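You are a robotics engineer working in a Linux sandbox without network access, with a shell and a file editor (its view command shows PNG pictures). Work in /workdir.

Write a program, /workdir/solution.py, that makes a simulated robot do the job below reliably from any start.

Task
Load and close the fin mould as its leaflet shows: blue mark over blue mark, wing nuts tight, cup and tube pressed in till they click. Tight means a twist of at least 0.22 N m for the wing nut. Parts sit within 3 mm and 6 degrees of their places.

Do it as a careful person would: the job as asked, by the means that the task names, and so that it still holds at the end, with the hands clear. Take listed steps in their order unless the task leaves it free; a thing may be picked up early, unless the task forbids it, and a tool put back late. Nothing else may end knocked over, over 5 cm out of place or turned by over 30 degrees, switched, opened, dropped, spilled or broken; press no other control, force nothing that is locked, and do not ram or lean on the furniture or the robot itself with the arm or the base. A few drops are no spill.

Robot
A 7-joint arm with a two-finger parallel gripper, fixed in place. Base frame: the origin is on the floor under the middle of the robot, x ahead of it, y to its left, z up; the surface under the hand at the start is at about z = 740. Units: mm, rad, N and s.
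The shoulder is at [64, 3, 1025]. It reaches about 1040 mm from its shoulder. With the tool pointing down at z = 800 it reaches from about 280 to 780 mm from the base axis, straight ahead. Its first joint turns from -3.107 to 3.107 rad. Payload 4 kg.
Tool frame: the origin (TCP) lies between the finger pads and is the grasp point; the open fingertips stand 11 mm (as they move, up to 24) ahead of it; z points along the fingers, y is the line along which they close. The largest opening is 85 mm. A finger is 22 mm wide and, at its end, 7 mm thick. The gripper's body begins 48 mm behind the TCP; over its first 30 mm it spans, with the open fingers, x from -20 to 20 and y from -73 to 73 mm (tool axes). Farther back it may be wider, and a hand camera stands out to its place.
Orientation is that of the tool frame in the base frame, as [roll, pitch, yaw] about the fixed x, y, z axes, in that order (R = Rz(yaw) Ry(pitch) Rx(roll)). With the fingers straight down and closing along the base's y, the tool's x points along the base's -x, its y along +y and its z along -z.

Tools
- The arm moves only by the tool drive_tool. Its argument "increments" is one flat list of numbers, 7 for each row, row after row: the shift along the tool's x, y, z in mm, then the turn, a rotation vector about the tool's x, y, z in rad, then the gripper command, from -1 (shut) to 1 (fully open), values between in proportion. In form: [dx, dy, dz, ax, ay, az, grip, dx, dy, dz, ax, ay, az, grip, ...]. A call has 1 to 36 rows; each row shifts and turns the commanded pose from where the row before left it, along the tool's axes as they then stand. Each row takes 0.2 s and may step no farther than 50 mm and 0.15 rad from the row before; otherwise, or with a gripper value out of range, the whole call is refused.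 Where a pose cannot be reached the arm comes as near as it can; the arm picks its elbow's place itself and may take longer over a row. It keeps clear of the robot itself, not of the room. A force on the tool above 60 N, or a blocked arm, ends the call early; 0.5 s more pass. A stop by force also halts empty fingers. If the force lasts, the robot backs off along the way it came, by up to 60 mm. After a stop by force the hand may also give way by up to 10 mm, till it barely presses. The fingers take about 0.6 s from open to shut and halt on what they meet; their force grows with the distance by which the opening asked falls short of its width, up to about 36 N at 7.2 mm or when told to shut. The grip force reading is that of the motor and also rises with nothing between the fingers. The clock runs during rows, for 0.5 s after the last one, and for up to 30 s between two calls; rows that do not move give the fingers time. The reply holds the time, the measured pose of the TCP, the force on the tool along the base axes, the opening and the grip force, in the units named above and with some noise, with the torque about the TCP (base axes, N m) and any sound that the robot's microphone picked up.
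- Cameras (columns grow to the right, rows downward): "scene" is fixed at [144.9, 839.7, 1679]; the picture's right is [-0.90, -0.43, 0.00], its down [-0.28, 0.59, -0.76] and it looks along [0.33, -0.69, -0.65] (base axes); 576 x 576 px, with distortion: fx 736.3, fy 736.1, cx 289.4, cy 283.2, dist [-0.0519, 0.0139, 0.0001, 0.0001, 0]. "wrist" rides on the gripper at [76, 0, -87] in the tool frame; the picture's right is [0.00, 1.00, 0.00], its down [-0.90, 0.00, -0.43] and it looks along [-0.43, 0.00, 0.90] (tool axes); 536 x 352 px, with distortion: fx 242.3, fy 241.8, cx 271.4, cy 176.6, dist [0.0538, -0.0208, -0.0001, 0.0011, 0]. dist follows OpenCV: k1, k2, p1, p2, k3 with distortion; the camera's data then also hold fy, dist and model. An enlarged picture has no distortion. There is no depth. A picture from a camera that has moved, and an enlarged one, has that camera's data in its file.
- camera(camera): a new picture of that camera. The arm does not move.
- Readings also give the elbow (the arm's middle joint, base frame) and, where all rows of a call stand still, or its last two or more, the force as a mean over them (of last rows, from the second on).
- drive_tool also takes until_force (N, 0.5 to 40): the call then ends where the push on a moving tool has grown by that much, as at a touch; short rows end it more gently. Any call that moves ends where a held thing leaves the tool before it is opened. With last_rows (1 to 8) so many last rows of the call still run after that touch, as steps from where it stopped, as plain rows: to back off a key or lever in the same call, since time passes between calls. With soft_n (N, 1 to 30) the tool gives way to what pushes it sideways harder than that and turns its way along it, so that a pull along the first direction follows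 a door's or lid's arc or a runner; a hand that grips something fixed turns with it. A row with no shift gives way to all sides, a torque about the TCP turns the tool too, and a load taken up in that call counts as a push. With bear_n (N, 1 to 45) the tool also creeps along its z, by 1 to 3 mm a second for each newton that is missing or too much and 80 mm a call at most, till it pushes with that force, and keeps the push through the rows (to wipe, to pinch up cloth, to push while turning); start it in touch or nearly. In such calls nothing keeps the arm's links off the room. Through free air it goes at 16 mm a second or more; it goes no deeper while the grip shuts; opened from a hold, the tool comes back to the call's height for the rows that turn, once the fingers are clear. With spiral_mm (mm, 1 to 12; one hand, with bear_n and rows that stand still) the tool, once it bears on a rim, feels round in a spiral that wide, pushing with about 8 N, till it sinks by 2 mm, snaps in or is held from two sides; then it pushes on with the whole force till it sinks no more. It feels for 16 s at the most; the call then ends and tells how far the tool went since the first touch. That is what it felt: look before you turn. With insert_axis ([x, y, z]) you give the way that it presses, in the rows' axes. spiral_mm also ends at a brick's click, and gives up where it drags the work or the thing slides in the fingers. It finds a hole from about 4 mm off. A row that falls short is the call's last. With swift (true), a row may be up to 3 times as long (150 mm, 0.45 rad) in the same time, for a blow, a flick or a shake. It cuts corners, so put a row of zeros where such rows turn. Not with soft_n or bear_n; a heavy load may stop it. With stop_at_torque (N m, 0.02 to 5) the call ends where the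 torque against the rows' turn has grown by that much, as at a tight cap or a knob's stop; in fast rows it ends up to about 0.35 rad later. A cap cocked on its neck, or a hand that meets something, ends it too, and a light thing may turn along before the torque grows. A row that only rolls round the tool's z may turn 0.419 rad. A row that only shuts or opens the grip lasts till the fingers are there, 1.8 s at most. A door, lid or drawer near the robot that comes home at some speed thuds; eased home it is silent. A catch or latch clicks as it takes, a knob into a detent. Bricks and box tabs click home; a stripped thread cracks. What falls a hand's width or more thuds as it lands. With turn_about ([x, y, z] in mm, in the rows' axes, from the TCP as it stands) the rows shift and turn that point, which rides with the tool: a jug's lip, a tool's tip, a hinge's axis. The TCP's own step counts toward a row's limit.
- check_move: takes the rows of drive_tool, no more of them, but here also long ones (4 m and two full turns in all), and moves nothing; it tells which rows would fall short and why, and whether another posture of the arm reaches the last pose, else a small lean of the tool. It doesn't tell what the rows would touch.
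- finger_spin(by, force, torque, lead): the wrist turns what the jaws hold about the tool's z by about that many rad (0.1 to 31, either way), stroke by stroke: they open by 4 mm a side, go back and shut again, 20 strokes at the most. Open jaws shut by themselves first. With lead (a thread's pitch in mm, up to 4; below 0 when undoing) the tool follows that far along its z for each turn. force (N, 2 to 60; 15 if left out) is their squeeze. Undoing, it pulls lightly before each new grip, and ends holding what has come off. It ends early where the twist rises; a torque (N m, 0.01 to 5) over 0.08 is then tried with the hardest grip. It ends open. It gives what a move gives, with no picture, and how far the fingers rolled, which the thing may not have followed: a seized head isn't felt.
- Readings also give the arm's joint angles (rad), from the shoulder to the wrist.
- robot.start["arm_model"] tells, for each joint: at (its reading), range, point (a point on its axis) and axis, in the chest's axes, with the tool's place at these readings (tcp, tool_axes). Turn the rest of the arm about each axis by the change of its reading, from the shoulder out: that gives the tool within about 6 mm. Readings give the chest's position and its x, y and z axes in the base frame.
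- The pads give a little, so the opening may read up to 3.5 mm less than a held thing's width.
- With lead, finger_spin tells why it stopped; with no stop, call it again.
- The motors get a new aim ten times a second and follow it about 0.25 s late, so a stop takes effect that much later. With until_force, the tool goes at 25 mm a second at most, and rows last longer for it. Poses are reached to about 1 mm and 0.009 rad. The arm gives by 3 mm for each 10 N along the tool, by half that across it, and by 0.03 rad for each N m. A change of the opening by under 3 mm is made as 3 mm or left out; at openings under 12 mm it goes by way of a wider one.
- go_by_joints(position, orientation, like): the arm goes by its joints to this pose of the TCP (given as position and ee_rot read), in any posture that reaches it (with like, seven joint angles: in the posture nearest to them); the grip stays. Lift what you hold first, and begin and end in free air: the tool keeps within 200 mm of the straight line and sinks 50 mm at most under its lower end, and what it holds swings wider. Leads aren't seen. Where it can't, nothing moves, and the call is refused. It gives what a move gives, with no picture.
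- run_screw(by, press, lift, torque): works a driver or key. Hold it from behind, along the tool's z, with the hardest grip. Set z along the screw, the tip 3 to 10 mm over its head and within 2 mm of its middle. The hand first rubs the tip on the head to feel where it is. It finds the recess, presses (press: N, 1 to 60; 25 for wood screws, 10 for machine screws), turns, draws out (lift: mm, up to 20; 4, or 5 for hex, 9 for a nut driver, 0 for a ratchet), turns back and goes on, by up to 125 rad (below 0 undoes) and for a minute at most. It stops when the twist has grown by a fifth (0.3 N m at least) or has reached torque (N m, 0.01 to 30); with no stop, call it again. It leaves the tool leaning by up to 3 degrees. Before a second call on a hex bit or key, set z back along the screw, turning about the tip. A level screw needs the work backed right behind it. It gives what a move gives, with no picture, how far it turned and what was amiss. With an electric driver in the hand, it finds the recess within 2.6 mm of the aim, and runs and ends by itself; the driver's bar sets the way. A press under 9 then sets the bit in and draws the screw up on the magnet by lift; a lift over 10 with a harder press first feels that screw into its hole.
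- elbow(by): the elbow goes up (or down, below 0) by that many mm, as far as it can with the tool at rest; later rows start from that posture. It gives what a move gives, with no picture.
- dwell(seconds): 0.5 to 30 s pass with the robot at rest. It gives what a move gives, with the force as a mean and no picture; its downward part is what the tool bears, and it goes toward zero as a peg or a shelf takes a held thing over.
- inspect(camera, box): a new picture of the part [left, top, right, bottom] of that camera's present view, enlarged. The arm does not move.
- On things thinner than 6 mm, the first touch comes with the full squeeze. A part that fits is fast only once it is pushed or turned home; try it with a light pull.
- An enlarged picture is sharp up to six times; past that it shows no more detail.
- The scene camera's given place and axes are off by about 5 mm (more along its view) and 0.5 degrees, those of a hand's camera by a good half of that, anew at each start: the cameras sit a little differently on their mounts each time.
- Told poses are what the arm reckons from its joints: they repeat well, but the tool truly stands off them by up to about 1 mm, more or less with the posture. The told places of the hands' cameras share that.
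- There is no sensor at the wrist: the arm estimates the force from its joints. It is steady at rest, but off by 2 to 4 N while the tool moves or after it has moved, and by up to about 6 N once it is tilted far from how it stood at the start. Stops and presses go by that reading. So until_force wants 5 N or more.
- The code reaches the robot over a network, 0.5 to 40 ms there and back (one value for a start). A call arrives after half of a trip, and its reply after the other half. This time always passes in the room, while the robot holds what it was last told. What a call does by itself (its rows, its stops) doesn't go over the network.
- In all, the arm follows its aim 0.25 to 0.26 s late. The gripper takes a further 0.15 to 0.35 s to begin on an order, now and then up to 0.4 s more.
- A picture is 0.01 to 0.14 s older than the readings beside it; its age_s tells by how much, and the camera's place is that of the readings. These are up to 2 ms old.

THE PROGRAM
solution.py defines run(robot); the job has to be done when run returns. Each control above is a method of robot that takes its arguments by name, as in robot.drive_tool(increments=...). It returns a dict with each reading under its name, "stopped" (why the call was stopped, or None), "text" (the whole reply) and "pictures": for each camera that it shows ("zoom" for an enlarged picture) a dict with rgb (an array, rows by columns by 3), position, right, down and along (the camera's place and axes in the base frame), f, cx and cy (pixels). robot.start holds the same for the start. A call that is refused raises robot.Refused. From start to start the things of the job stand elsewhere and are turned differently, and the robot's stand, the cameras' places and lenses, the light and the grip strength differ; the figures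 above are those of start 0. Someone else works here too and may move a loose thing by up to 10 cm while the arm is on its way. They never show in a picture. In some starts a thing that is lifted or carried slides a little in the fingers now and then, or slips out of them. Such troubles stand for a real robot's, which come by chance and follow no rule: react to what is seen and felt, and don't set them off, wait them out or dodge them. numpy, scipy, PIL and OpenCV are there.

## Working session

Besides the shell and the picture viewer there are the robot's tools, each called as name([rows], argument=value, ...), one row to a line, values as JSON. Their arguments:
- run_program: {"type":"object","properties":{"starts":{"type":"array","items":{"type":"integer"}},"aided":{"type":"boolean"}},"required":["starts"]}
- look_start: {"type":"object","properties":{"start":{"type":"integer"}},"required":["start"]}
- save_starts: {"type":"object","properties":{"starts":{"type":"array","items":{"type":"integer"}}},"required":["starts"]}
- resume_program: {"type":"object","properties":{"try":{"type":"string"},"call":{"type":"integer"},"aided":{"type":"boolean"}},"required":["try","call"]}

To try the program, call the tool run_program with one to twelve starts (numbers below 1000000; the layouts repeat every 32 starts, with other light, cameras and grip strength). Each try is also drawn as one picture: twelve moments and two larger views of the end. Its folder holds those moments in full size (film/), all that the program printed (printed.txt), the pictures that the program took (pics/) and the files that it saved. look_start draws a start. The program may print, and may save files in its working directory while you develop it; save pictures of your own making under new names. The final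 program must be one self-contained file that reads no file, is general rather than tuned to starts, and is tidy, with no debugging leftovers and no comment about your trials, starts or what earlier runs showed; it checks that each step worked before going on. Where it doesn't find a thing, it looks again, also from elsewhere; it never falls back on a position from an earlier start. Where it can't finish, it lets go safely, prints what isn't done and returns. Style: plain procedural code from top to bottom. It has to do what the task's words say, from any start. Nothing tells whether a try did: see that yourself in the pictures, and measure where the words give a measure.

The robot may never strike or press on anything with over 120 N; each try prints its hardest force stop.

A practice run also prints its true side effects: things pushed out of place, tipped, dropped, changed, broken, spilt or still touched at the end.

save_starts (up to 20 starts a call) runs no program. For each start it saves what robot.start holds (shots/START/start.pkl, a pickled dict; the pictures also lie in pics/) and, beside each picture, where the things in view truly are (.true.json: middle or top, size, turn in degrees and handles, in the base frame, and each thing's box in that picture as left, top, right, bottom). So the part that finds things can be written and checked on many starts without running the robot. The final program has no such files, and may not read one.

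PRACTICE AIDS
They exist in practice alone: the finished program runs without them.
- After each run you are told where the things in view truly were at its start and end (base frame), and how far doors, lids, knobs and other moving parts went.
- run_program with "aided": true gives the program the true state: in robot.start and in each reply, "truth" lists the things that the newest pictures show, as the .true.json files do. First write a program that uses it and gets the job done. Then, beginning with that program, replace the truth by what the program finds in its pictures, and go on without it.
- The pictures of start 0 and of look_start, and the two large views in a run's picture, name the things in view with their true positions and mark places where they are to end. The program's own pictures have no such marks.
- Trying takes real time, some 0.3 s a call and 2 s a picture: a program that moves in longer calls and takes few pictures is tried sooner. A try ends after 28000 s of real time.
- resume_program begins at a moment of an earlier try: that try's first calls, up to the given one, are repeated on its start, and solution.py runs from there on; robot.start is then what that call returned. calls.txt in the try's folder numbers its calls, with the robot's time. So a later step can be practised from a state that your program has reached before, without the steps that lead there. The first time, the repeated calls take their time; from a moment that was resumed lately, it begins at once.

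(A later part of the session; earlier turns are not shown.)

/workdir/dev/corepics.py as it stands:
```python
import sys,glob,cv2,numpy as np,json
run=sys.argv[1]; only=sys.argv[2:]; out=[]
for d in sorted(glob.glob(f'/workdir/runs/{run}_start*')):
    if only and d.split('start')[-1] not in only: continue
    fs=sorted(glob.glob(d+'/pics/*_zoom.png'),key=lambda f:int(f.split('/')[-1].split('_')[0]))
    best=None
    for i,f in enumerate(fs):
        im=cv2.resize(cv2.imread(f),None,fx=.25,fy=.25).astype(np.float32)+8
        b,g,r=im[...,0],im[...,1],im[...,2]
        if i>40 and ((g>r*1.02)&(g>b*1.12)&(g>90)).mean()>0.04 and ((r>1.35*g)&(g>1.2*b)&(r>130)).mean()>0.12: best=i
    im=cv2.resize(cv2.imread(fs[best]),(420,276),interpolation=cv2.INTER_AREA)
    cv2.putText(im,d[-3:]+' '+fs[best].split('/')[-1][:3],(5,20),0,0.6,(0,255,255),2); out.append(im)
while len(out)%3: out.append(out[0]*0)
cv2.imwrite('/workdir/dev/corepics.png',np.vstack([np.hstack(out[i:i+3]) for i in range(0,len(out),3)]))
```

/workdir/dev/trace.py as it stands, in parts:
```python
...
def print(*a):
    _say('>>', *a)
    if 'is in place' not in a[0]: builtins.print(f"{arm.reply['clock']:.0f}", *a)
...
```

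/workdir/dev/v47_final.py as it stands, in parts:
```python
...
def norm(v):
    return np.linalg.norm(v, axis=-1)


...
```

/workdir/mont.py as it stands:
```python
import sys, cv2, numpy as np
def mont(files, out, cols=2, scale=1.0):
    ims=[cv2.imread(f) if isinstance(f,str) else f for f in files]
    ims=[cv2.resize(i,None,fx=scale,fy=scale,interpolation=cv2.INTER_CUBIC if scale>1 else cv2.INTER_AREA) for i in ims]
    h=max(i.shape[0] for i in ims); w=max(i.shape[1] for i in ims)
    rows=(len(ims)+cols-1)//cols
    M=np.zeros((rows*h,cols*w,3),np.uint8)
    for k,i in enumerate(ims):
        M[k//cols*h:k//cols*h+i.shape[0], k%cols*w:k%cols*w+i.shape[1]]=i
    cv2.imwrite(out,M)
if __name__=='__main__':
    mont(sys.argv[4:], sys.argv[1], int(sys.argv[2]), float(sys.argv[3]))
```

View /workdir/dev/m1.png

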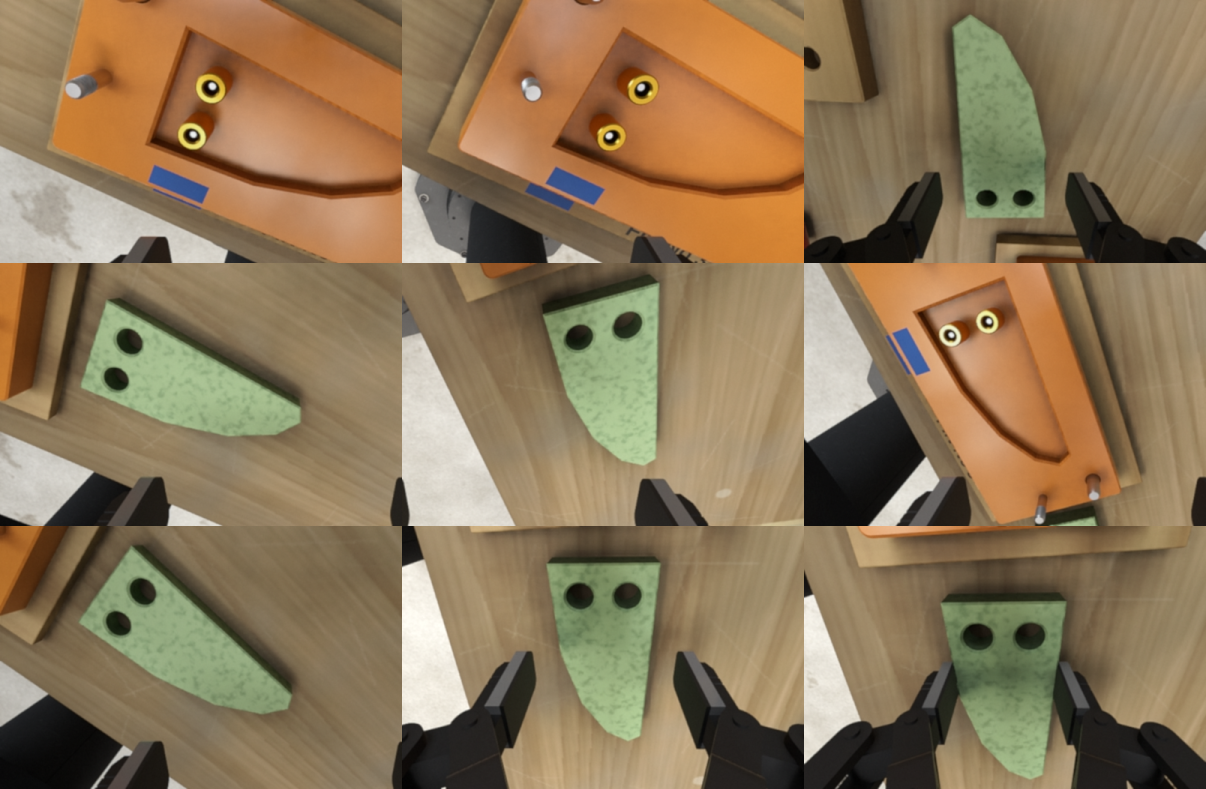

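run_program(starts=[212,213,214,215,216,217,218,219,220,221,222,223])

```text
start 212: the program ran to its end; ended at 876 s after 629 calls; force stops 0; side effects: none; picture: runs/048_start212/film.png
truly, at the start (base frame, mm): fin mould middle [525.0, 114.0, 770.0], turned -94.0 degrees; steel dowel middle [764.0, 74.0, 758.0], turned -85.0 degrees; steel dowel middle [387.0, 110.0, 758.0], turned 154.0 degrees; brass bush middle [715.0, 72.0, 749.0], turned 113.0 degrees; brass bush middle [539.0, -257.0, 749.0], turned -10.0 degrees; green fin core middle [478.0, -139.0, 749.0], turned 97.0 degrees; mould top middle [439.0, 382.0, 764.0], turned -82.0 degrees; wing nut middle [362.0, -120.0, 751.0], turned 150.0 degrees; wing nut middle [354.0, 8.0, 751.0], turned -67.0 degrees; red pouring cup middle [738.0, -223.0, 755.0], turned 12.0 degrees; white vent tube middle [637.0, -150.0, 775.0], turned -74.0 degrees
truly, at the end (base frame, mm): fin mould middle [524.0, 113.0, 770.0], turned -94.0 degrees; steel dowel middle [553.0, 21.0, 776.0], turned -128.0 degrees; steel dowel middle [566.0, 200.0, 776.0], turned 78.0 degrees; mould top middle [524.0, 114.0, 798.0], turned -95.0 degrees; wing nut middle [523.0, 208.0, 803.0], turned -77.0 degrees; wing nut middle [509.0, 20.0, 803.0], turned 82.0 degrees; red pouring cup middle [520.0, 164.0, 804.0], turned -114.0 degrees; white vent tube middle [532.0, 61.0, 809.0], turned -73.0 degrees; drilled block middle [632.0, -132.0, 749.0], turned -74.0 degrees; fin mould leaflet middle [914.0, 208.0, 873.0], turned -86.0 degrees
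truly, parts that move: brown mailer left inner wall turns from 90 (shut) to 0 (open) degrees: 0 at the start, 0 to 0 on the way, 0 at the end; brown mailer left wall top turns from 90 (shut) to 0 (open) degrees: 0 at the start, 0 to 0 on the way, 0 at the end; brown mailer left outer wall turns from 90 (shut) to 0 (open) degrees: -0 at the start, -0 to -0 on the way, -0 at the end; brown mailer left back ear turns from 90 (shut) to 0 (open) degrees: 0 at the start, 0 to 0 on the way, 0 at the end; brown mailer left lid wing turns from 90 (shut) to 0 (open) degrees: 0 at the start, 0 to 0 on the way, 0 at the end
The dowel is in place.
The dowel is in place.
The bush is in place.
The bush is in place.
The core is in place.
The top is in place.
The nut is in place.
The nut is in place.
At the cup: the cup slipped out of the fingers
The cup is in place.
The tube is in place.
The mould is loaded and closed.

start 213: the program ran to its end; ended at 848 s after 590 calls; force stops 0; side effects: none; picture: runs/048_start213/film.png
truly, at the start (base frame, mm): fin mould middle [667.0, 66.0, 770.0], turned -3.0 degrees; steel dowel middle [472.0, 55.0, 758.0], turned 165.0 degrees; steel dowel middle [523.0, -37.0, 758.0], turned -136.0 degrees; brass bush middle [757.0, -55.0, 749.0], turned -60.0 degrees; brass bush middle [612.0, -172.0, 749.0], turned -46.0 degrees; green fin core middle [481.0, -166.0, 749.0], turned -106.0 degrees; mould top middle [531.0, 333.0, 764.0], turned 94.0 degrees; wing nut middle [606.0, -314.0, 751.0], turned 72.0 degrees; wing nut middle [858.0, -70.0, 751.0], turned -8.0 degrees; red pouring cup middle [667.0, -228.0, 755.0], turned 39.0 degrees; white vent tube middle [744.0, -217.0, 775.0], turned -99.0 degrees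; zinc anode middle [565.0, -430.0, 748.0], turned -10.0 degrees
truly, at the end (base frame, mm): fin mould middle [666.0, 66.0, 770.0], turned -3.0 degrees; steel dowel middle [578.0, 107.0, 776.0], turned 126.0 degrees; steel dowel middle [757.0, 98.0, 776.0], turned -44.0 degrees; mould top middle [666.0, 67.0, 798.0], turned -3.0 degrees; wing nut middle [759.0, 53.0, 803.0], turned 85.0 degrees; wing nut middle [572.0, 63.0, 803.0], turned 96.0 degrees; red pouring cup middle [615.0, 61.0, 804.0], turned 72.0 degrees; white vent tube middle [718.0, 77.0, 809.0], turned -78.0 degrees; fin mould leaflet middle [1010.0, 28.0, 873.0], turned -94.0 degrees; drilled block middle [747.0, -199.0, 749.0], turned -99.0 degrees
truly, parts that move: brown mailer left inner wall turns from 90 (shut) to 0 (open) degrees: 0 at the start, 0 to 0 on the way, 0 at the end; brown mailer left wall top turns from 90 (shut) to 0 (open) degrees: 0 at the start, 0 to 0 on the way, 0 at the end; brown mailer left outer wall turns from 90 (shut) to 0 (open) degrees: -0 at the start, -0 to -0 on the way, -0 at the end
The dowel is in place.
The dowel is in place.
The bush is in place.
The bush is in place.
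The core is in place.
The top is in place.
The nut is in place.
The nut is in place.
The cup is in place.
The tube is in place.
The mould is loaded and closed.

start 214: the program ran to its end; ended at 876 s after 639 calls; force stops 0; side effects: none; picture: runs/048_start214/film.png
truly, at the start (base frame, mm): fin mould middle [603.0, 34.0, 770.0], turned -105.0 degrees; steel dowel middle [523.0, -126.0, 758.0], turned 19.0 degrees; steel dowel middle [814.0, -325.0, 758.0], turned 9.0 degrees; brass bush middle [732.0, -97.0, 749.0], turned -44.0 degrees; brass bush middle [613.0, -128.0, 749.0], turned -111.0 degrees; green fin core middle [576.0, -226.0, 749.0], turned -162.0 degrees; mould top middle [528.0, 341.0, 764.0], turned 37.0 degrees; wing nut middle [428.0, -62.0, 751.0], turned -64.0 degrees; wing nut middle [456.0, -264.0, 751.0], turned -44.0 degrees; red pouring cup middle [763.0, -260.0, 755.0], turned 126.0 degrees; white vent tube middle [705.0, -248.0, 775.0], turned -90.0 degrees
truly, at the end (base frame, mm): fin mould middle [601.0, 35.0, 770.0], turned -105.0 degrees; steel dowel middle [660.0, 112.0, 776.0], turned 41.0 degrees; steel dowel middle [612.0, -62.0, 776.0], turned -72.0 degrees; mould top middle [600.0, 34.0, 798.0], turned -105.0 degrees; wing nut middle [619.0, 127.0, 803.0], turned 106.0 degrees; wing nut middle [569.0, -54.0, 803.0], turned 79.0 degrees; red pouring cup middle [606.0, 85.0, 804.0], turned -17.0 degrees; white vent tube middle [599.0, -19.0, 809.0], turned -80.0 degrees; drilled block middle [705.0, -230.0, 749.0], turned -90.0 degrees; fin mould leaflet middle [944.0, 77.0, 873.0], turned -90.0 degrees
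truly, parts that move: brown mailer left inner wall turns from 90 (shut) to 0 (open) degrees: 0 at the start, 0 to 0 on the way, 0 at the end; brown mailer left outer wall turns from 90 (shut) to 0 (open) degrees: -0 at the start, -0 to -0 on the way, -0 at the end; brown mailer left front ear turns from 90 (shut) to 0 (open) degrees: -0 at the start, -0 to -0 on the way, -0 at the end; brown mailer left wall top turns from 90 (shut) to 0 (open) degrees: 0 at the start, 0 to 0 on the way, 0 at the end
The dowel is in place.
The dowel is in place.
The bush is in place.
The bush is in place.
The core is in place.
At the top: the top slipped out of the fingers
The top is in place.
The nut is in place.
The nut is in place.
The cup is in place.
The tube is in place.
The mould is loaded and closed.

start 215: the program ran to its end; ended at 756 s after 528 calls; force stops 0; side effects: none; picture: runs/048_start215/film.png
truly, at the start (base frame, mm): fin mould middle [506.0, 59.0, 770.0], turned 2.0 degrees; steel dowel middle [727.0, -202.0, 758.0], turned 178.0 degrees; steel dowel middle [653.0, -346.0, 758.0], turned -163.0 degrees; brass bush middle [776.0, -180.0, 749.0], turned 90.0 degrees; brass bush middle [578.0, -58.0, 749.0], turned 169.0 degrees; green fin core middle [411.0, -120.0, 749.0], turned -69.0 degrees; mould top middle [561.0, 301.0, 764.0], turned 131.0 degrees; wing nut middle [432.0, -310.0, 751.0], turned -63.0 degrees; wing nut middle [384.0, -244.0, 751.0], turned -176.0 degrees; red pouring cup middle [516.0, -175.0, 755.0], turned 109.0 degrees; white vent tube middle [602.0, -205.0, 775.0], turned -52.0 degrees
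truly, at the end (base frame, mm): fin mould middle [506.0, 59.0, 770.0], turned 2.0 degrees; steel dowel middle [415.0, 92.0, 776.0], turned -77.0 degrees; steel dowel middle [595.0, 97.0, 776.0], turned -169.0 degrees; mould top middle [506.0, 59.0, 798.0], turned 2.0 degrees; wing nut middle [600.0, 53.0, 803.0], turned 82.0 degrees; wing nut middle [412.0, 48.0, 803.0], turned -85.0 degrees; red pouring cup middle [457.0, 49.0, 804.0], turned 135.0 degrees; white vent tube middle [558.0, 73.0, 809.0], turned -28.0 degrees; fin mould leaflet middle [844.0, 94.0, 873.0], turned -88.0 degrees; drilled block middle [591.0, -191.0, 749.0], turned -52.0 degrees
truly, parts that move: brown mailer left inner wall turns from 90 (shut) to 0 (open) degrees: 0 at the start, 0 to 0 on the way, 0 at the end; brown mailer left wall top turns from 90 (shut) to 0 (open) degrees: 0 at the start, 0 to 0 on the way, 0 at the end; brown mailer left outer wall turns from 90 (shut) to 0 (open) degrees: -0 at the start, -0 to -0 on the way, -0 at the end; brown mailer left lid wing turns from 90 (shut) to 0 (open) degrees: 0 at the start, 0 to 0 on the way, 0 at the end
The dowel is in place.
The dowel is in place.
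The bush is in place.
The bush is in place.
The core is in place.
The top is in place.
The nut is in place.
The nut is in place.
The cup is in place.
The tube is in place.
The mould is loaded and closed.

start 216: the program ran to its end; ended at 829 s after 572 calls; force stops 0; side effects: none; picture: runs/048_start216/film.png
truly, at the start (base frame, mm): fin mould middle [651.0, 62.0, 770.0], turned 26.0 degrees; steel dowel middle [547.0, -310.0, 758.0], turned -51.0 degrees; steel dowel middle [594.0, -118.0, 758.0], turned -47.0 degrees; brass bush middle [419.0, 80.0, 749.0], turned -59.0 degrees; brass bush middle [563.0, -208.0, 749.0], turned -49.0 degrees; green fin core middle [434.0, -173.0, 749.0], turned -161.0 degrees; mould top middle [501.0, 330.0, 764.0], turned -121.0 degrees; wing nut middle [762.0, -231.0, 751.0], turned 171.0 degrees; wing nut middle [433.0, -62.0, 751.0], turned -121.0 degrees; red pouring cup middle [730.0, -173.0, 755.0], turned 130.0 degrees; white vent tube middle [649.0, -260.0, 775.0], turned -84.0 degrees
truly, at the end (base frame, mm): fin mould middle [651.0, 62.0, 770.0], turned 26.0 degrees; steel dowel middle [716.0, 134.0, 776.0], turned -5.0 degrees; steel dowel middle [554.0, 55.0, 776.0], turned -30.0 degrees; mould top middle [650.0, 62.0, 798.0], turned 26.0 degrees; wing nut middle [739.0, 96.0, 803.0], turned -95.0 degrees; wing nut middle [570.0, 14.0, 803.0], turned -92.0 degrees; red pouring cup middle [609.0, 33.0, 804.0], turned 125.0 degrees; white vent tube middle [691.0, 97.0, 809.0], turned -85.0 degrees; fin mould leaflet middle [921.0, -45.0, 873.0], turned -91.0 degrees; drilled block middle [646.0, -242.0, 749.0], turned -84.0 degrees
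truly, parts that move: brown mailer left inner wall turns from 90 (shut) to 0 (open) degrees: 0 at the start, 0 to 0 on the way, 0 at the end; brown mailer left back ear turns from 90 (shut) to 0 (open) degrees: 0 at the start, 0 to 0 on the way, 0 at the end
The dowel is in place.
The dowel is in place.
The bush is in place.
The bush is in place.
The core is in place.
The top is in place.
The nut is in place.
The nut is in place.
The cup is in place.
The tube is in place.
The mould is loaded and closed.

start 217: the program ran to its end; ended at 797 s after 566 calls; force stops 0; side effects: none; picture: runs/048_start217/film.png
truly, at the start (base frame, mm): fin mould middle [654.0, 130.0, 770.0], turned -15.0 degrees; steel dowel middle [630.0, -117.0, 758.0], turned 83.0 degrees; steel dowel middle [622.0, -70.0, 758.0], turned 59.0 degrees; brass bush middle [831.0, -36.0, 749.0], turned 35.0 degrees; brass bush middle [701.0, -99.0, 749.0], turned -153.0 degrees; green fin core middle [489.0, -220.0, 749.0], turned -81.0 degrees; mould top middle [573.0, 355.0, 764.0], turned 18.0 degrees; wing nut middle [554.0, -79.0, 751.0], turned -140.0 degrees; wing nut middle [880.0, -80.0, 751.0], turned 150.0 degrees; red pouring cup middle [714.0, -156.0, 755.0], turned -180.0 degrees; white vent tube middle [755.0, -148.0, 775.0], turned -90.0 degrees
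truly, at the end (base frame, mm): fin mould middle [655.0, 130.0, 770.0], turned -15.0 degrees; steel dowel middle [751.0, 143.0, 776.0], turned 100.0 degrees; steel dowel middle [577.0, 188.0, 776.0], turned 67.0 degrees; mould top middle [655.0, 131.0, 798.0], turned -15.0 degrees; wing nut middle [562.0, 146.0, 803.0], turned -71.0 degrees; wing nut middle [744.0, 99.0, 803.0], turned -87.0 degrees; red pouring cup middle [605.0, 135.0, 804.0], turned 60.0 degrees; white vent tube middle [709.0, 130.0, 809.0], turned -43.0 degrees; fin mould leaflet middle [973.0, 186.0, 873.0], turned -94.0 degrees; drilled block middle [755.0, -130.0, 749.0], turned -90.0 degrees
truly, parts that move: brown mailer left inner wall turns from 90 (shut) to 0 (open) degrees: 0 at the start, 0 to 0 on the way, 0 at the end; brown mailer left wall top turns from 90 (shut) to 0 (open) degrees: 0 at the start, 0 to 0 on the way, 0 at the end; brown mailer left outer wall turns from 90 (shut) to 0 (open) degrees: -0 at the start, -0 to -0 on the way, -0 at the end; brown mailer left back ear turns from 90 (shut) to 0 (open) degrees: 0 at the start, 0 to 0 on the way, 0 at the end; brown mailer left front ear turns from 90 (shut) to 0 (open) degrees: -0 at the start, -0 to -0 on the way, -0 at the end
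The dowel is in place.
The dowel is in place.
The bush is in place.
The bush is in place.
The core is in place.
The top is in place.
The nut is in place.
The nut is in place.
The cup is in place.
The tube is in place.
The mould is loaded and closed.

start 218: the program ran to its end; ended at 1124 s after 747 calls; force stops 0; side effects: none; picture: runs/048_start218/film.png
truly, at the start (base frame, mm): fin mould middle [598.0, 70.0, 770.0], turned -12.0 degrees; steel dowel middle [667.0, -107.0, 758.0], turned 110.0 degrees; steel dowel middle [670.0, -66.0, 758.0], turned -166.0 degrees; brass bush middle [514.0, -150.0, 749.0], turned 63.0 degrees; brass bush middle [561.0, -271.0, 749.0], turned 63.0 degrees; green fin core middle [397.0, 15.0, 749.0], turned 104.0 degrees; mould top middle [585.0, 332.0, 764.0], turned 32.0 degrees; wing nut middle [768.0, -232.0, 751.0], turned -85.0 degrees; wing nut middle [422.0, -118.0, 751.0], turned 3.0 degrees; red pouring cup middle [487.0, -305.0, 755.0], turned 163.0 degrees; white vent tube middle [642.0, -252.0, 775.0], turned -76.0 degrees; drilled block middle [637.0, -234.0, 749.0], turned -76.0 degrees; zinc anode middle [465.0, -380.0, 748.0], turned -10.0 degrees; black cleat middle [585.0, -380.0, 748.0], turned 5.0 degrees
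truly, at the end (base frame, mm): fin mould middle [599.0, 70.0, 770.0], turned -12.0 degrees; steel dowel middle [694.0, 87.0, 776.0], turned 120.0 degrees; steel dowel middle [518.0, 124.0, 776.0], turned -154.0 degrees; mould top middle [599.0, 70.0, 798.0], turned -12.0 degrees; wing nut middle [689.0, 43.0, 803.0], turned 95.0 degrees; wing nut middle [505.0, 82.0, 803.0], turned 98.0 degrees; red pouring cup middle [549.0, 73.0, 804.0], turned 141.0 degrees; white vent tube middle [653.0, 72.0, 809.0], turned -40.0 degrees; fin mould leaflet middle [901.0, 89.0, 873.0], turned -95.0 degrees; drilled block middle [637.0, -234.0, 749.0], turned -76.0 degrees
truly, parts that move: brown mailer left inner wall turns from 90 (shut) to 0 (open) degrees: 0 at the start, 0 to 0 on the way, 0 at the end; brown mailer left wall top turns from 90 (shut) to 0 (open) degrees: 0 at the start, 0 to 0 on the way, 0 at the end; brown mailer left outer wall turns from 90 (shut) to 0 (open) degrees: -0 at the start, -0 to -0 on the way, -0 at the end; brown mailer left lid wing turns from 90 (shut) to 0 (open) degrees: 0 at the start, 0 to 0 on the way, 0 at the end
The dowel is in place.
The dowel is in place.
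The bush is in place.
The bush is in place.
At the core: the core does not go in
The core is in place.
The top is in place.
The nut is in place.
The nut is in place.
The cup is in place.
The tube is in place.
The mould is loaded and closed.

start 219: the program ran to its end; ended at 876 s after 616 calls; force stops 0; side effects: none; picture: runs/048_start219/film.png
truly, at the start (base frame, mm): fin mould middle [623.0, 92.0, 770.0], turned -174.0 degrees; steel dowel middle [386.0, 43.0, 758.0], turned 141.0 degrees; steel dowel middle [468.0, -88.0, 758.0], turned 7.0 degrees; brass bush middle [363.0, -206.0, 749.0], turned -125.0 degrees; brass bush middle [420.0, -34.0, 749.0], turned 61.0 degrees; green fin core middle [509.0, -292.0, 749.0], turned 12.0 degrees; mould top middle [485.0, 286.0, 764.0], turned -180.0 degrees; wing nut middle [440.0, 154.0, 751.0], turned -67.0 degrees; wing nut middle [738.0, -88.0, 751.0], turned -102.0 degrees; red pouring cup middle [408.0, -80.0, 755.0], turned 62.0 degrees; white vent tube middle [665.0, -126.0, 775.0], turned -90.0 degrees
truly, at the end (base frame, mm): fin mould middle [623.0, 92.0, 770.0], turned -174.0 degrees; steel dowel middle [537.0, 48.0, 776.0], turned 118.0 degrees; steel dowel middle [716.0, 65.0, 776.0], turned -13.0 degrees; brass bush middle [668.0, 110.0, 774.0], turned 149.0 degrees; green fin core middle [622.0, 93.0, 774.0], turned -175.0 degrees; mould top middle [624.0, 92.0, 798.0], turned -175.0 degrees; wing nut middle [529.0, 91.0, 803.0], turned -83.0 degrees; wing nut middle [716.0, 109.0, 803.0], turned 97.0 degrees; red pouring cup middle [673.0, 105.0, 804.0], turned 36.0 degrees; white vent tube middle [573.0, 74.0, 809.0], turned -33.0 degrees; drilled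 block middle [664.0, -108.0, 749.0], turned -90.0 degrees; fin mould leaflet middle [895.0, 38.0, 873.0], turned -88.0 degrees
truly, parts that move: brown mailer left inner wall turns from 90 (shut) to 0 (open) degrees: 0 at the start, 0 to 0 on the way, 0 at the end; brown mailer left wall top turns from 90 (shut) to 0 (open) degrees: 0 at the start, 0 to 0 on the way, 0 at the end; brown mailer left outer wall turns from 90 (shut) to 0 (open) degrees: -0 at the start, -0 to -0 on the way, -0 at the end
The dowel is in place.
The dowel is in place.
The bush is in place.
The bush is in place.
At the core: the core slipped out of the fingers
The core is in place.
The top is in place.
The nut is in place.
The nut is in place.
The cup is in place.
The tube is in place.
The mould is loaded and closed.

start 220: the program ran to its end; ended at 744 s after 503 calls; force stops 0; side effects: none; picture: runs/048_start220/film.png
truly, at the start (base frame, mm): fin mould middle [591.0, 123.0, 770.0], turned -101.0 degrees; steel dowel middle [779.0, -101.0, 758.0], turned 31.0 degrees; steel dowel middle [720.0, 166.0, 758.0], turned -178.0 degrees; brass bush middle [635.0, -206.0, 749.0], turned 27.0 degrees; brass bush middle [867.0, -174.0, 749.0], turned 119.0 degrees; green fin core middle [459.0, -174.0, 749.0], turned -42.0 degrees; mould top middle [597.0, 391.0, 764.0], turned -139.0 degrees; wing nut middle [567.0, -115.0, 751.0], turned -164.0 degrees; wing nut middle [555.0, -54.0, 751.0], turned -18.0 degrees; red pouring cup middle [652.0, -78.0, 759.0], turned -8.0 degrees; white vent tube middle [699.0, -145.0, 775.0], turned -86.0 degrees; zinc anode middle [515.0, -330.0, 748.0], turned -10.0 degrees; drilled block middle [698.0, -127.0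, 749.0], turned -86.0 degrees; black cleat middle [635.0, -330.0, 748.0], turned 5.0 degrees
truly, at the end (base frame, mm): fin mould middle [591.0, 123.0, 770.0], turned -101.0 degrees; steel dowel middle [610.0, 28.0, 776.0], turned 30.0 degrees; steel dowel middle [643.0, 205.0, 776.0], turned -173.0 degrees; mould top middle [592.0, 123.0, 798.0], turned -101.0 degrees; wing nut middle [566.0, 32.0, 803.0], turned -79.0 degrees; wing nut middle [600.0, 217.0, 803.0], turned 110.0 degrees; red pouring cup middle [593.0, 174.0, 804.0], turned 78.0 degrees; white vent tube middle [595.0, 70.0, 809.0], turned -25.0 degrees; drilled block middle [698.0, -127.0, 749.0], turned -86.0 degrees; fin mould leaflet middle [966.0, 165.0, 873.0], turned -88.0 degrees
truly, parts that move: brown mailer left inner wall turns from 90 (shut) to 0 (open) degrees: 0 at the start, 0 to 0 on the way, 0 at the end; brown mailer left wall top turns from 90 (shut) to 0 (open) degrees: 0 at the start, 0 to 0 on the way, 0 at the end; brown mailer left outer wall turns from 90 (shut) to 0 (open) degrees: -0 at the start, -0 to -0 on the way, -0 at the end; brown mailer left front ear turns from 90 (shut) to 0 (open) degrees: -0 at the start, -0 to -0 on the way, -0 at the end; brown mailer left back ear turns from 90 (shut) to 0 (open) degrees: 0 at the start, 0 to 0 on the way, 0 at the end; brown mailer left lid wing turns from 90 (shut) to 0 (open) degrees: 0 at the start, 0 to 0 on the way, 0 at the end
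The dowel is in place.
The dowel is in place.
The bush is in place.
The bush is in place.
The core is in place.
The top is in place.
The nut is in place.
The nut is in place.
The cup is in place.
The tube is in place.
The mould is loaded and closed.

start 221: the program ran to its end; ended at 875 s after 625 calls; force stops 0; side effects: none; picture: runs/048_start221/film.png
truly, at the start (base frame, mm): fin mould middle [557.0, 120.0, 770.0], turned -96.0 degrees; steel dowel middle [642.0, -250.0, 758.0], turned 92.0 degrees; steel dowel middle [751.0, -93.0, 758.0], turned -170.0 degrees; brass bush middle [387.0, 67.0, 749.0], turned -126.0 degrees; brass bush middle [809.0, -188.0, 749.0], turned 126.0 degrees; green fin core middle [472.0, -106.0, 749.0], turned 175.0 degrees; mould top middle [534.0, 349.0, 764.0], turned 14.0 degrees; wing nut middle [410.0, -32.0, 751.0], turned 102.0 degrees; wing nut middle [591.0, -104.0, 751.0], turned 50.0 degrees; red pouring cup middle [707.0, 113.0, 755.0], turned 176.0 degrees; white vent tube middle [655.0, -148.0, 775.0], turned -90.0 degrees; drilled block middle [655.0, -130.0, 749.0], turned -90.0 degrees; zinc anode middle [465.0, -330.0, 748.0], turned -10.0 degrees; black cleat middle [585.0, -330.0, 748.0], turned 5.0 degrees
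truly, at the end (base frame, mm): fin mould middle [556.0, 121.0, 770.0], turned -96.0 degrees; steel dowel middle [582.0, 27.0, 776.0], turned 146.0 degrees; steel dowel middle [602.0, 206.0, 776.0], turned -130.0 degrees; mould top middle [556.0, 120.0, 798.0], turned -96.0 degrees; wing nut middle [559.0, 215.0, 803.0], turned 114.0 degrees; wing nut middle [538.0, 28.0, 803.0], turned 86.0 degrees; red pouring cup middle [554.0, 171.0, 804.0], turned -15.0 degrees; white vent tube middle [563.0, 67.0, 809.0], turned -110.0 degrees; fin mould leaflet middle [879.0, 175.0, 873.0], turned -96.0 degrees; drilled block middle [655.0, -130.0, 749.0], turned -90.0 degrees
truly, parts that move: brown mailer left inner wall turns from 90 (shut) to 0 (open) degrees: 0 at the start, 0 to 0 on the way, 0 at the end; brown mailer left wall top turns from 90 (shut) to 0 (open) degrees: 0 at the start, 0 to 0 on the way, 0 at the end; brown mailer left outer wall turns from 90 (shut) to 0 (open) degrees: -0 at the start, -0 to -0 on the way, -0 at the end; brown mailer left back ear turns from 90 (shut) to 0 (open) degrees: 0 at the start, 0 to 0 on the way, 0 at the end; brown mailer left lid wing turns from 90 (shut) to 0 (open) degrees: 0 at the start, 0 to 0 on the way, 0 at the end
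The dowel is in place.
The dowel is in place.
The bush is in place.
The bush is in place.
The core is in place.
At the top: the top slipped out of the fingers
The top is in place.
The nut is in place.
The nut is in place.
The cup is in place.
The tube is in place.
The mould is loaded and closed.

start 222: the program ran to its end; ended at 787 s after 543 calls; force stops 0; side effects: none; picture: runs/048_start222/film.png
truly, at the start (base frame, mm): fin mould middle [518.0, 27.0, 770.0], turned -95.0 degrees; steel dowel middle [675.0, -143.0, 758.0], turned -150.0 degrees; steel dowel middle [552.0, -194.0, 758.0], turned -75.0 degrees; brass bush middle [628.0, -36.0, 749.0], turned -75.0 degrees; brass bush middle [413.0, 182.0, 749.0], turned -60.0 degrees; green fin core middle [381.0, -175.0, 749.0], turned -95.0 degrees; mould top middle [555.0, 321.0, 764.0], turned 98.0 degrees; wing nut middle [381.0, -43.0, 751.0], turned 74.0 degrees; wing nut middle [718.0, 28.0, 751.0], turned 37.0 degrees; red pouring cup middle [490.0, -187.0, 755.0], turned -97.0 degrees; white vent tube middle [626.0, -258.0, 775.0], turned -89.0 degrees
truly, at the end (base frame, mm): fin mould middle [517.0, 27.0, 770.0], turned -95.0 degrees; steel dowel middle [545.0, -66.0, 776.0], turned -60.0 degrees; green fin core middle [516.0, 25.0, 774.0], turned -95.0 degrees; mould top middle [518.0, 26.0, 798.0], turned -95.0 degrees; wing nut middle [501.0, -66.0, 803.0], turned 74.0 degrees; red pouring cup middle [514.0, 77.0, 804.0], turned 0.0 degrees; white vent tube middle [526.0, -27.0, 809.0], turned -32.0 degrees; drilled block middle [626.0, -240.0, 749.0], turned -90.0 degrees; zinc anode middle [465.0, -380.0, 748.0], turned -10.0 degrees; black cleat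 middle [585.0, -380.0, 748.0], turned 5.0 degrees; fin mould leaflet middle [889.0, 115.0, 873.0], turned -83.0 degrees
truly, parts that move: brown mailer left inner wall turns from 90 (shut) to 0 (open) degrees: 0 at the start, 0 to 0 on the way, 0 at the end; brown mailer left wall top turns from 90 (shut) to 0 (open) degrees: 0 at the start, 0 to 0 on the way, 0 at the end; brown mailer left outer wall turns from 90 (shut) to 0 (open) degrees: -0 at the start, -0 to -0 on the way, -0 at the end
The dowel is in place.
The dowel is in place.
The bush is in place.
The bush is in place.
The core is in place.
The top is in place.
The nut is in place.
The nut is in place.
The cup is in place.
The tube is in place.
The mould is loaded and closed.

start 223: the program ran to its end; ended at 804 s after 534 calls; force stops 0; side effects: none; picture: runs/048_start223/film.png
truly, at the start (base frame, mm): fin mould middle [603.0, 157.0, 770.0], turned 180.0 degrees; steel dowel middle [436.0, -12.0, 758.0], turned -161.0 degrees; steel dowel middle [473.0, 27.0, 758.0], turned 163.0 degrees; brass bush middle [746.0, -294.0, 749.0], turned 169.0 degrees; brass bush middle [454.0, 60.0, 749.0], turned -115.0 degrees; green fin core middle [559.0, -17.0, 749.0], turned 91.0 degrees; mould top middle [525.0, 342.0, 764.0], turned -22.0 degrees; wing nut middle [647.0, -11.0, 751.0], turned 165.0 degrees; wing nut middle [479.0, -168.0, 751.0], turned -53.0 degrees; red pouring cup middle [738.0, -10.0, 755.0], turned -135.0 degrees; white vent tube middle [675.0, -186.0, 775.0], turned -73.0 degrees; drilled block middle [670.0, -169.0, 749.0], turned -73.0 degrees; zinc anode middle [515.0, -380.0, 748.0], turned -10.0 degrees; black cleat middle [635.0,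 -380.0, 748.0], turned 5.0 degrees
truly, at the end (base frame, mm): fin mould middle [603.0, 157.0, 770.0], turned 180.0 degrees; steel dowel middle [513.0, 122.0, 776.0], turned 163.0 degrees; brass bush middle [650.0, 171.0, 774.0], turned -155.0 degrees; mould top middle [603.0, 158.0, 798.0], turned 180.0 degrees; wing nut middle [697.0, 165.0, 803.0], turned -76.0 degrees; wing nut middle [509.0, 166.0, 803.0], turned 109.0 degrees; red pouring cup middle [653.0, 166.0, 804.0], turned 18.0 degrees; white vent tube middle [551.0, 145.0, 809.0], turned 3.0 degrees; fin mould leaflet middle [911.0, 0.0, 873.0], turned -88.0 degrees; drilled block middle [670.0, -169.0, 749.0], turned -73.0 degrees
truly, parts that move: brown mailer left inner wall turns from 90 (shut) to 0 (open) degrees: 0 at the start, 0 to 0 on the way, 0 at the end; brown mailer left lid wing turns from 90 (shut) to 0 (open) degrees: 0 at the start, 0 to 0 on the way, 0 at the end; brown mailer left wall top turns from 90 (shut) to 0 (open) degrees: 0 at the start, 0 to 0 on the way, 0 at the end; brown mailer left outer wall turns from 90 (shut) to 0 (open) degrees: -0 at the start, -0 to -0 on the way, -0 at the end
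The dowel is in place.
The dowel is in place.
The bush is in place.
The bush is in place.
The core is in place.
The top is in place.
The nut is in place.
The nut is in place.
The cup is in place.
The tube is in place.
The mould is loaded and closed.
```

```bash
cd /workdir; python3 - <<'EOF'
import numpy as np
R={
212:((524,113,-94),(524,114,798,-95),[(553,21),(566,200)],[(523,208),(509,20)],(520,164),(532,61)),
213:((666,66,-3),(666,67,798,-3),[(578,107),(757,98)],[(759,53),(572,63)],(615,61),(718,77)),
214:((601,35,-105),(600,34,798,-105),[(660,112),(612,-62)],[(619,127),(569,-54)],(606,85),(599,-19)),
215:((506,59,2),(506,59,798,2),[(415,92),(595,97)],[(600,53),(412,48)],(457,49),(558,73)),
216:((651,62,26),(650,62,798,26),[(716,134),(554,55)],[(739,96),(570,14)],(609,33),(691,97)),
217:((655,130,-15),(655,131,798,-15),[(751,143),(577,188)],[(562,146),(744,99)],(605,135),(709,130)),
218:((599,70,-12),(599,70,798,-12),[(694,87),(518,124)],[(689,43),(505,82)],(549,73),(653,72)),
219:((623,92,-174),(624,92,798,-175),[(537,48),(716,65)],[(529,91),(716,109)],(673,105),(573,74)),
220:((591,123,-101),(592,123,798,-101),[(610,28),(643,205)],[(566,32),(600,217)],(593,174),(595,70)),
221:((556,121,-96),(556,120,798,-96),[(582,27),(602,206)],[(559,215),(538,28)],(554,171),(563,67)),
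222:((517,27,-95),(518,26,798,-95),[(545,-66)],[(501,-66)],(514,77),(526,-27)),
223:((603,157,180),(603,158,798,180),[(513,122)],[(697,165),(509,166)],(653,166),(551,145)),
}
for s,(m,t,d,n,c,u) in R.items():
    a=np.radians(m[2]); M=np.array([[np.cos(a),np.sin(a)],[-np.sin(a),np.cos(a)]])
    e=lambda p,goals:min(np.linalg.norm(M@(np.array(p[:2])-m[:2])-g) for g in goals)
    print(s,'worst %.1f mm'%max([e(t,[(0,0)]),e(c,[(-50,-8)]),e(u,[(52,13)])]+[e(p,[(-90,36),(90,36)]) for p in d]+[e(p,[(-94,-8),(94,-8)]) for p in n]), t[3]-m[2],'deg')
EOF
python3 dev/corepics.py 048; ls runs/048_start218/pics/*_zoom.png | sed 's/.*\///' | cut -c1-3 | tr '\n' ' '; grep -n go_by runs/048_start218/calls.txt
```

```text
212 worst 1.6 mm -1 deg
213 worst 1.1 mm 0 deg
214 worst 1.6 mm 0 deg
215 worst 1.3 mm 0 deg
216 worst 1.2 mm 0 deg
217 worst 1.5 mm 0 deg
218 worst 0.7 mm 0 deg
219 worst 1.2 mm -1 deg
220 worst 1.3 mm 0 deg
221 worst 1.2 mm 0 deg
222 worst 1.4 mm 0 deg
223 worst 1.0 mm 0 deg
009 010 011 014 015 016 018 019 020 022 023 024 026 027 028 031 032 033 035 036 037 039 040 041 043 044 045 048 049 051 052 055 056 058 059 062 073 077 078 090 093 095 102 106 107 118 120 123 134 138 139 150 152 155 162 166 167 173 175 178 185 190 191 193 194 205 206 208 209 211 212 224 225 227 228 230 231 241 242 244 245 255 256 258 259 261 262 273 274 276 277 279 280 290 291 293 294 296 297 307 308 310 311 324 339 340 341 343 344 345 347 348 349 351 352 353 355 356 357 359 360 361 363 364 365 367 368 369 371 372 373 375 377 379 381 384 388 391 392 394 395 404 406 408 416 419 421 430 432 434 444 447 448 463 465 541 543 545 556 559 565 567 569 578 581 582 597 599 683 686 688 690 692 703 706 712 714 716 723 726 727 738 740 754 756 758 767 770 771 782 784 794 797 5:5 15.6 s go_by_joints
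301:301 471.3 s go_by_joints
```

View /workdir/runs/048_start222/film.png

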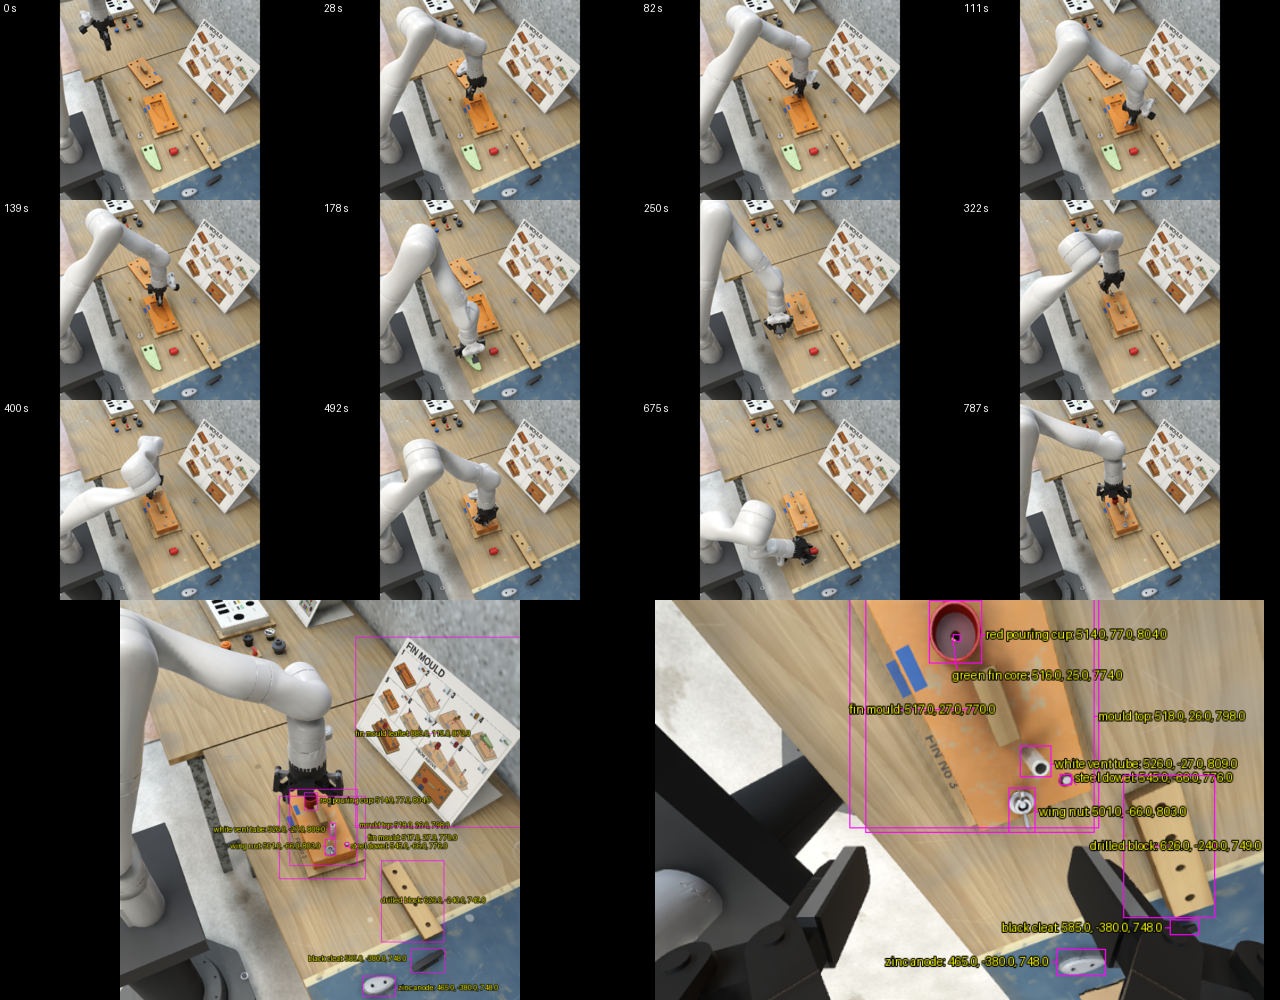

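View /workdir/dev/corepics.png

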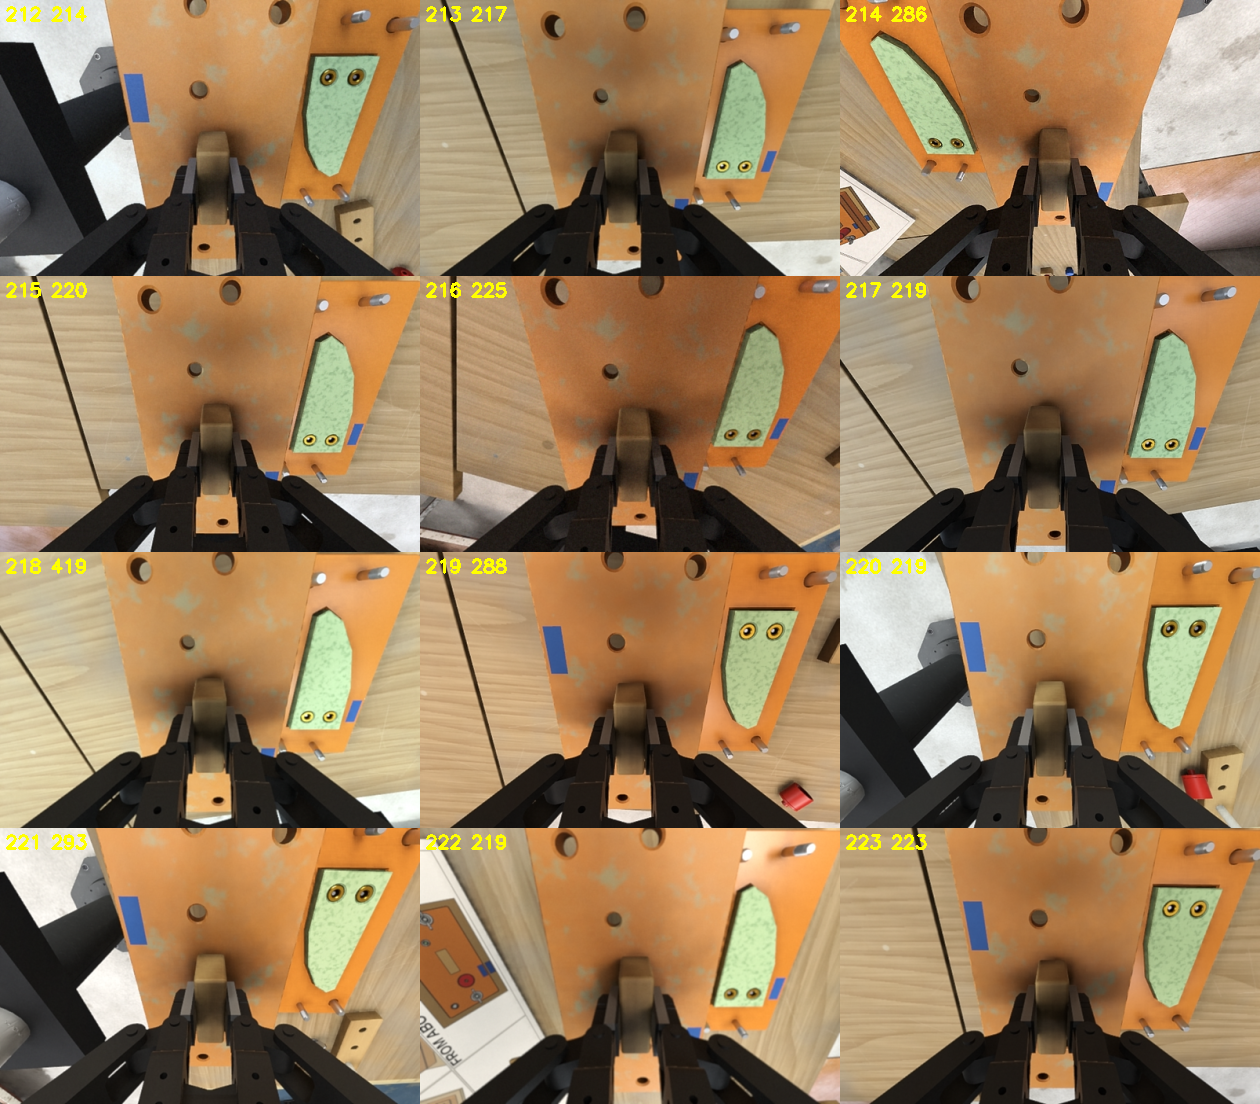

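```bash
cd /workdir && P=runs/048_start218/pics; Q=runs/048_start222/pics; L=$(ls $Q/*_zoom.png | tail -9 | sed -n '1p;2p;6p' | tr '\n' ' '); echo $L; python3 mont.py dev/m1.png 3 0.75 $L $P/178_zoom.png $P/185_zoom.png $P/190_zoom.png $P/191_zoom.png $P/193_zoom.png $P/205_zoom.png $P/310_zoom.png $P/388_zoom.png $P/391_zoom.png
```

```text
runs/048_start222/pics/560_zoom.png runs/048_start222/pics/563_zoom.png runs/048_start222/pics/577_zoom.png
```

View /workdir/dev/m1.png

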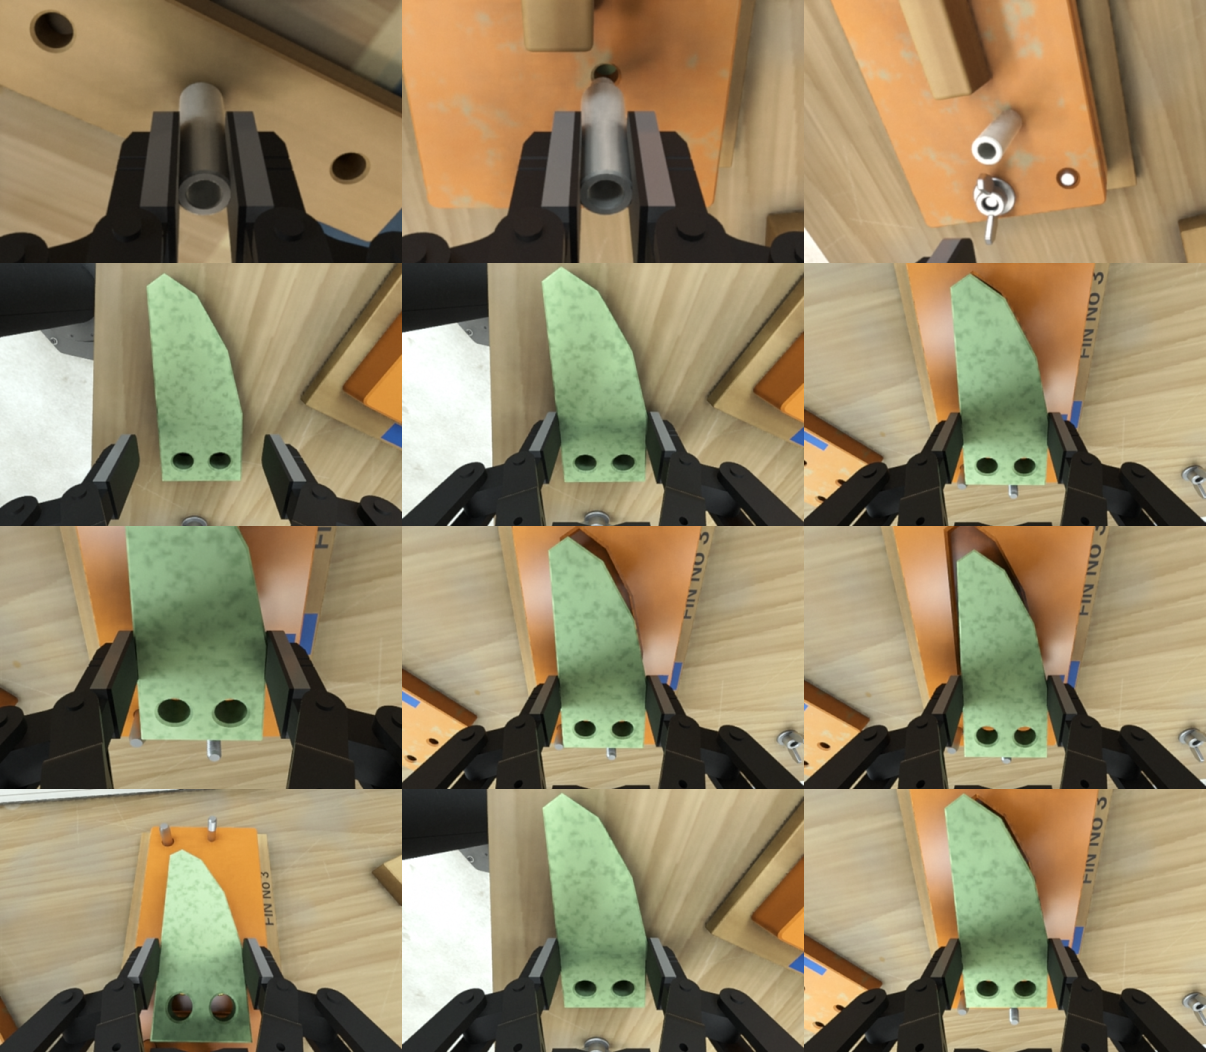

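```bash
cd /workdir && Q=runs/048_start222/pics; L=$(ls $Q/*_zoom.png | tail -13 | head -3 | tr '\n' ' '); echo $L; python3 mont.py dev/m1.png 3 0.75 $L; cmp solution.py dev/v47_final.py && echo same
```

```text
runs/048_start222/pics/532_zoom.png runs/048_start222/pics/546_zoom.png runs/048_start222/pics/548_zoom.png
same
```

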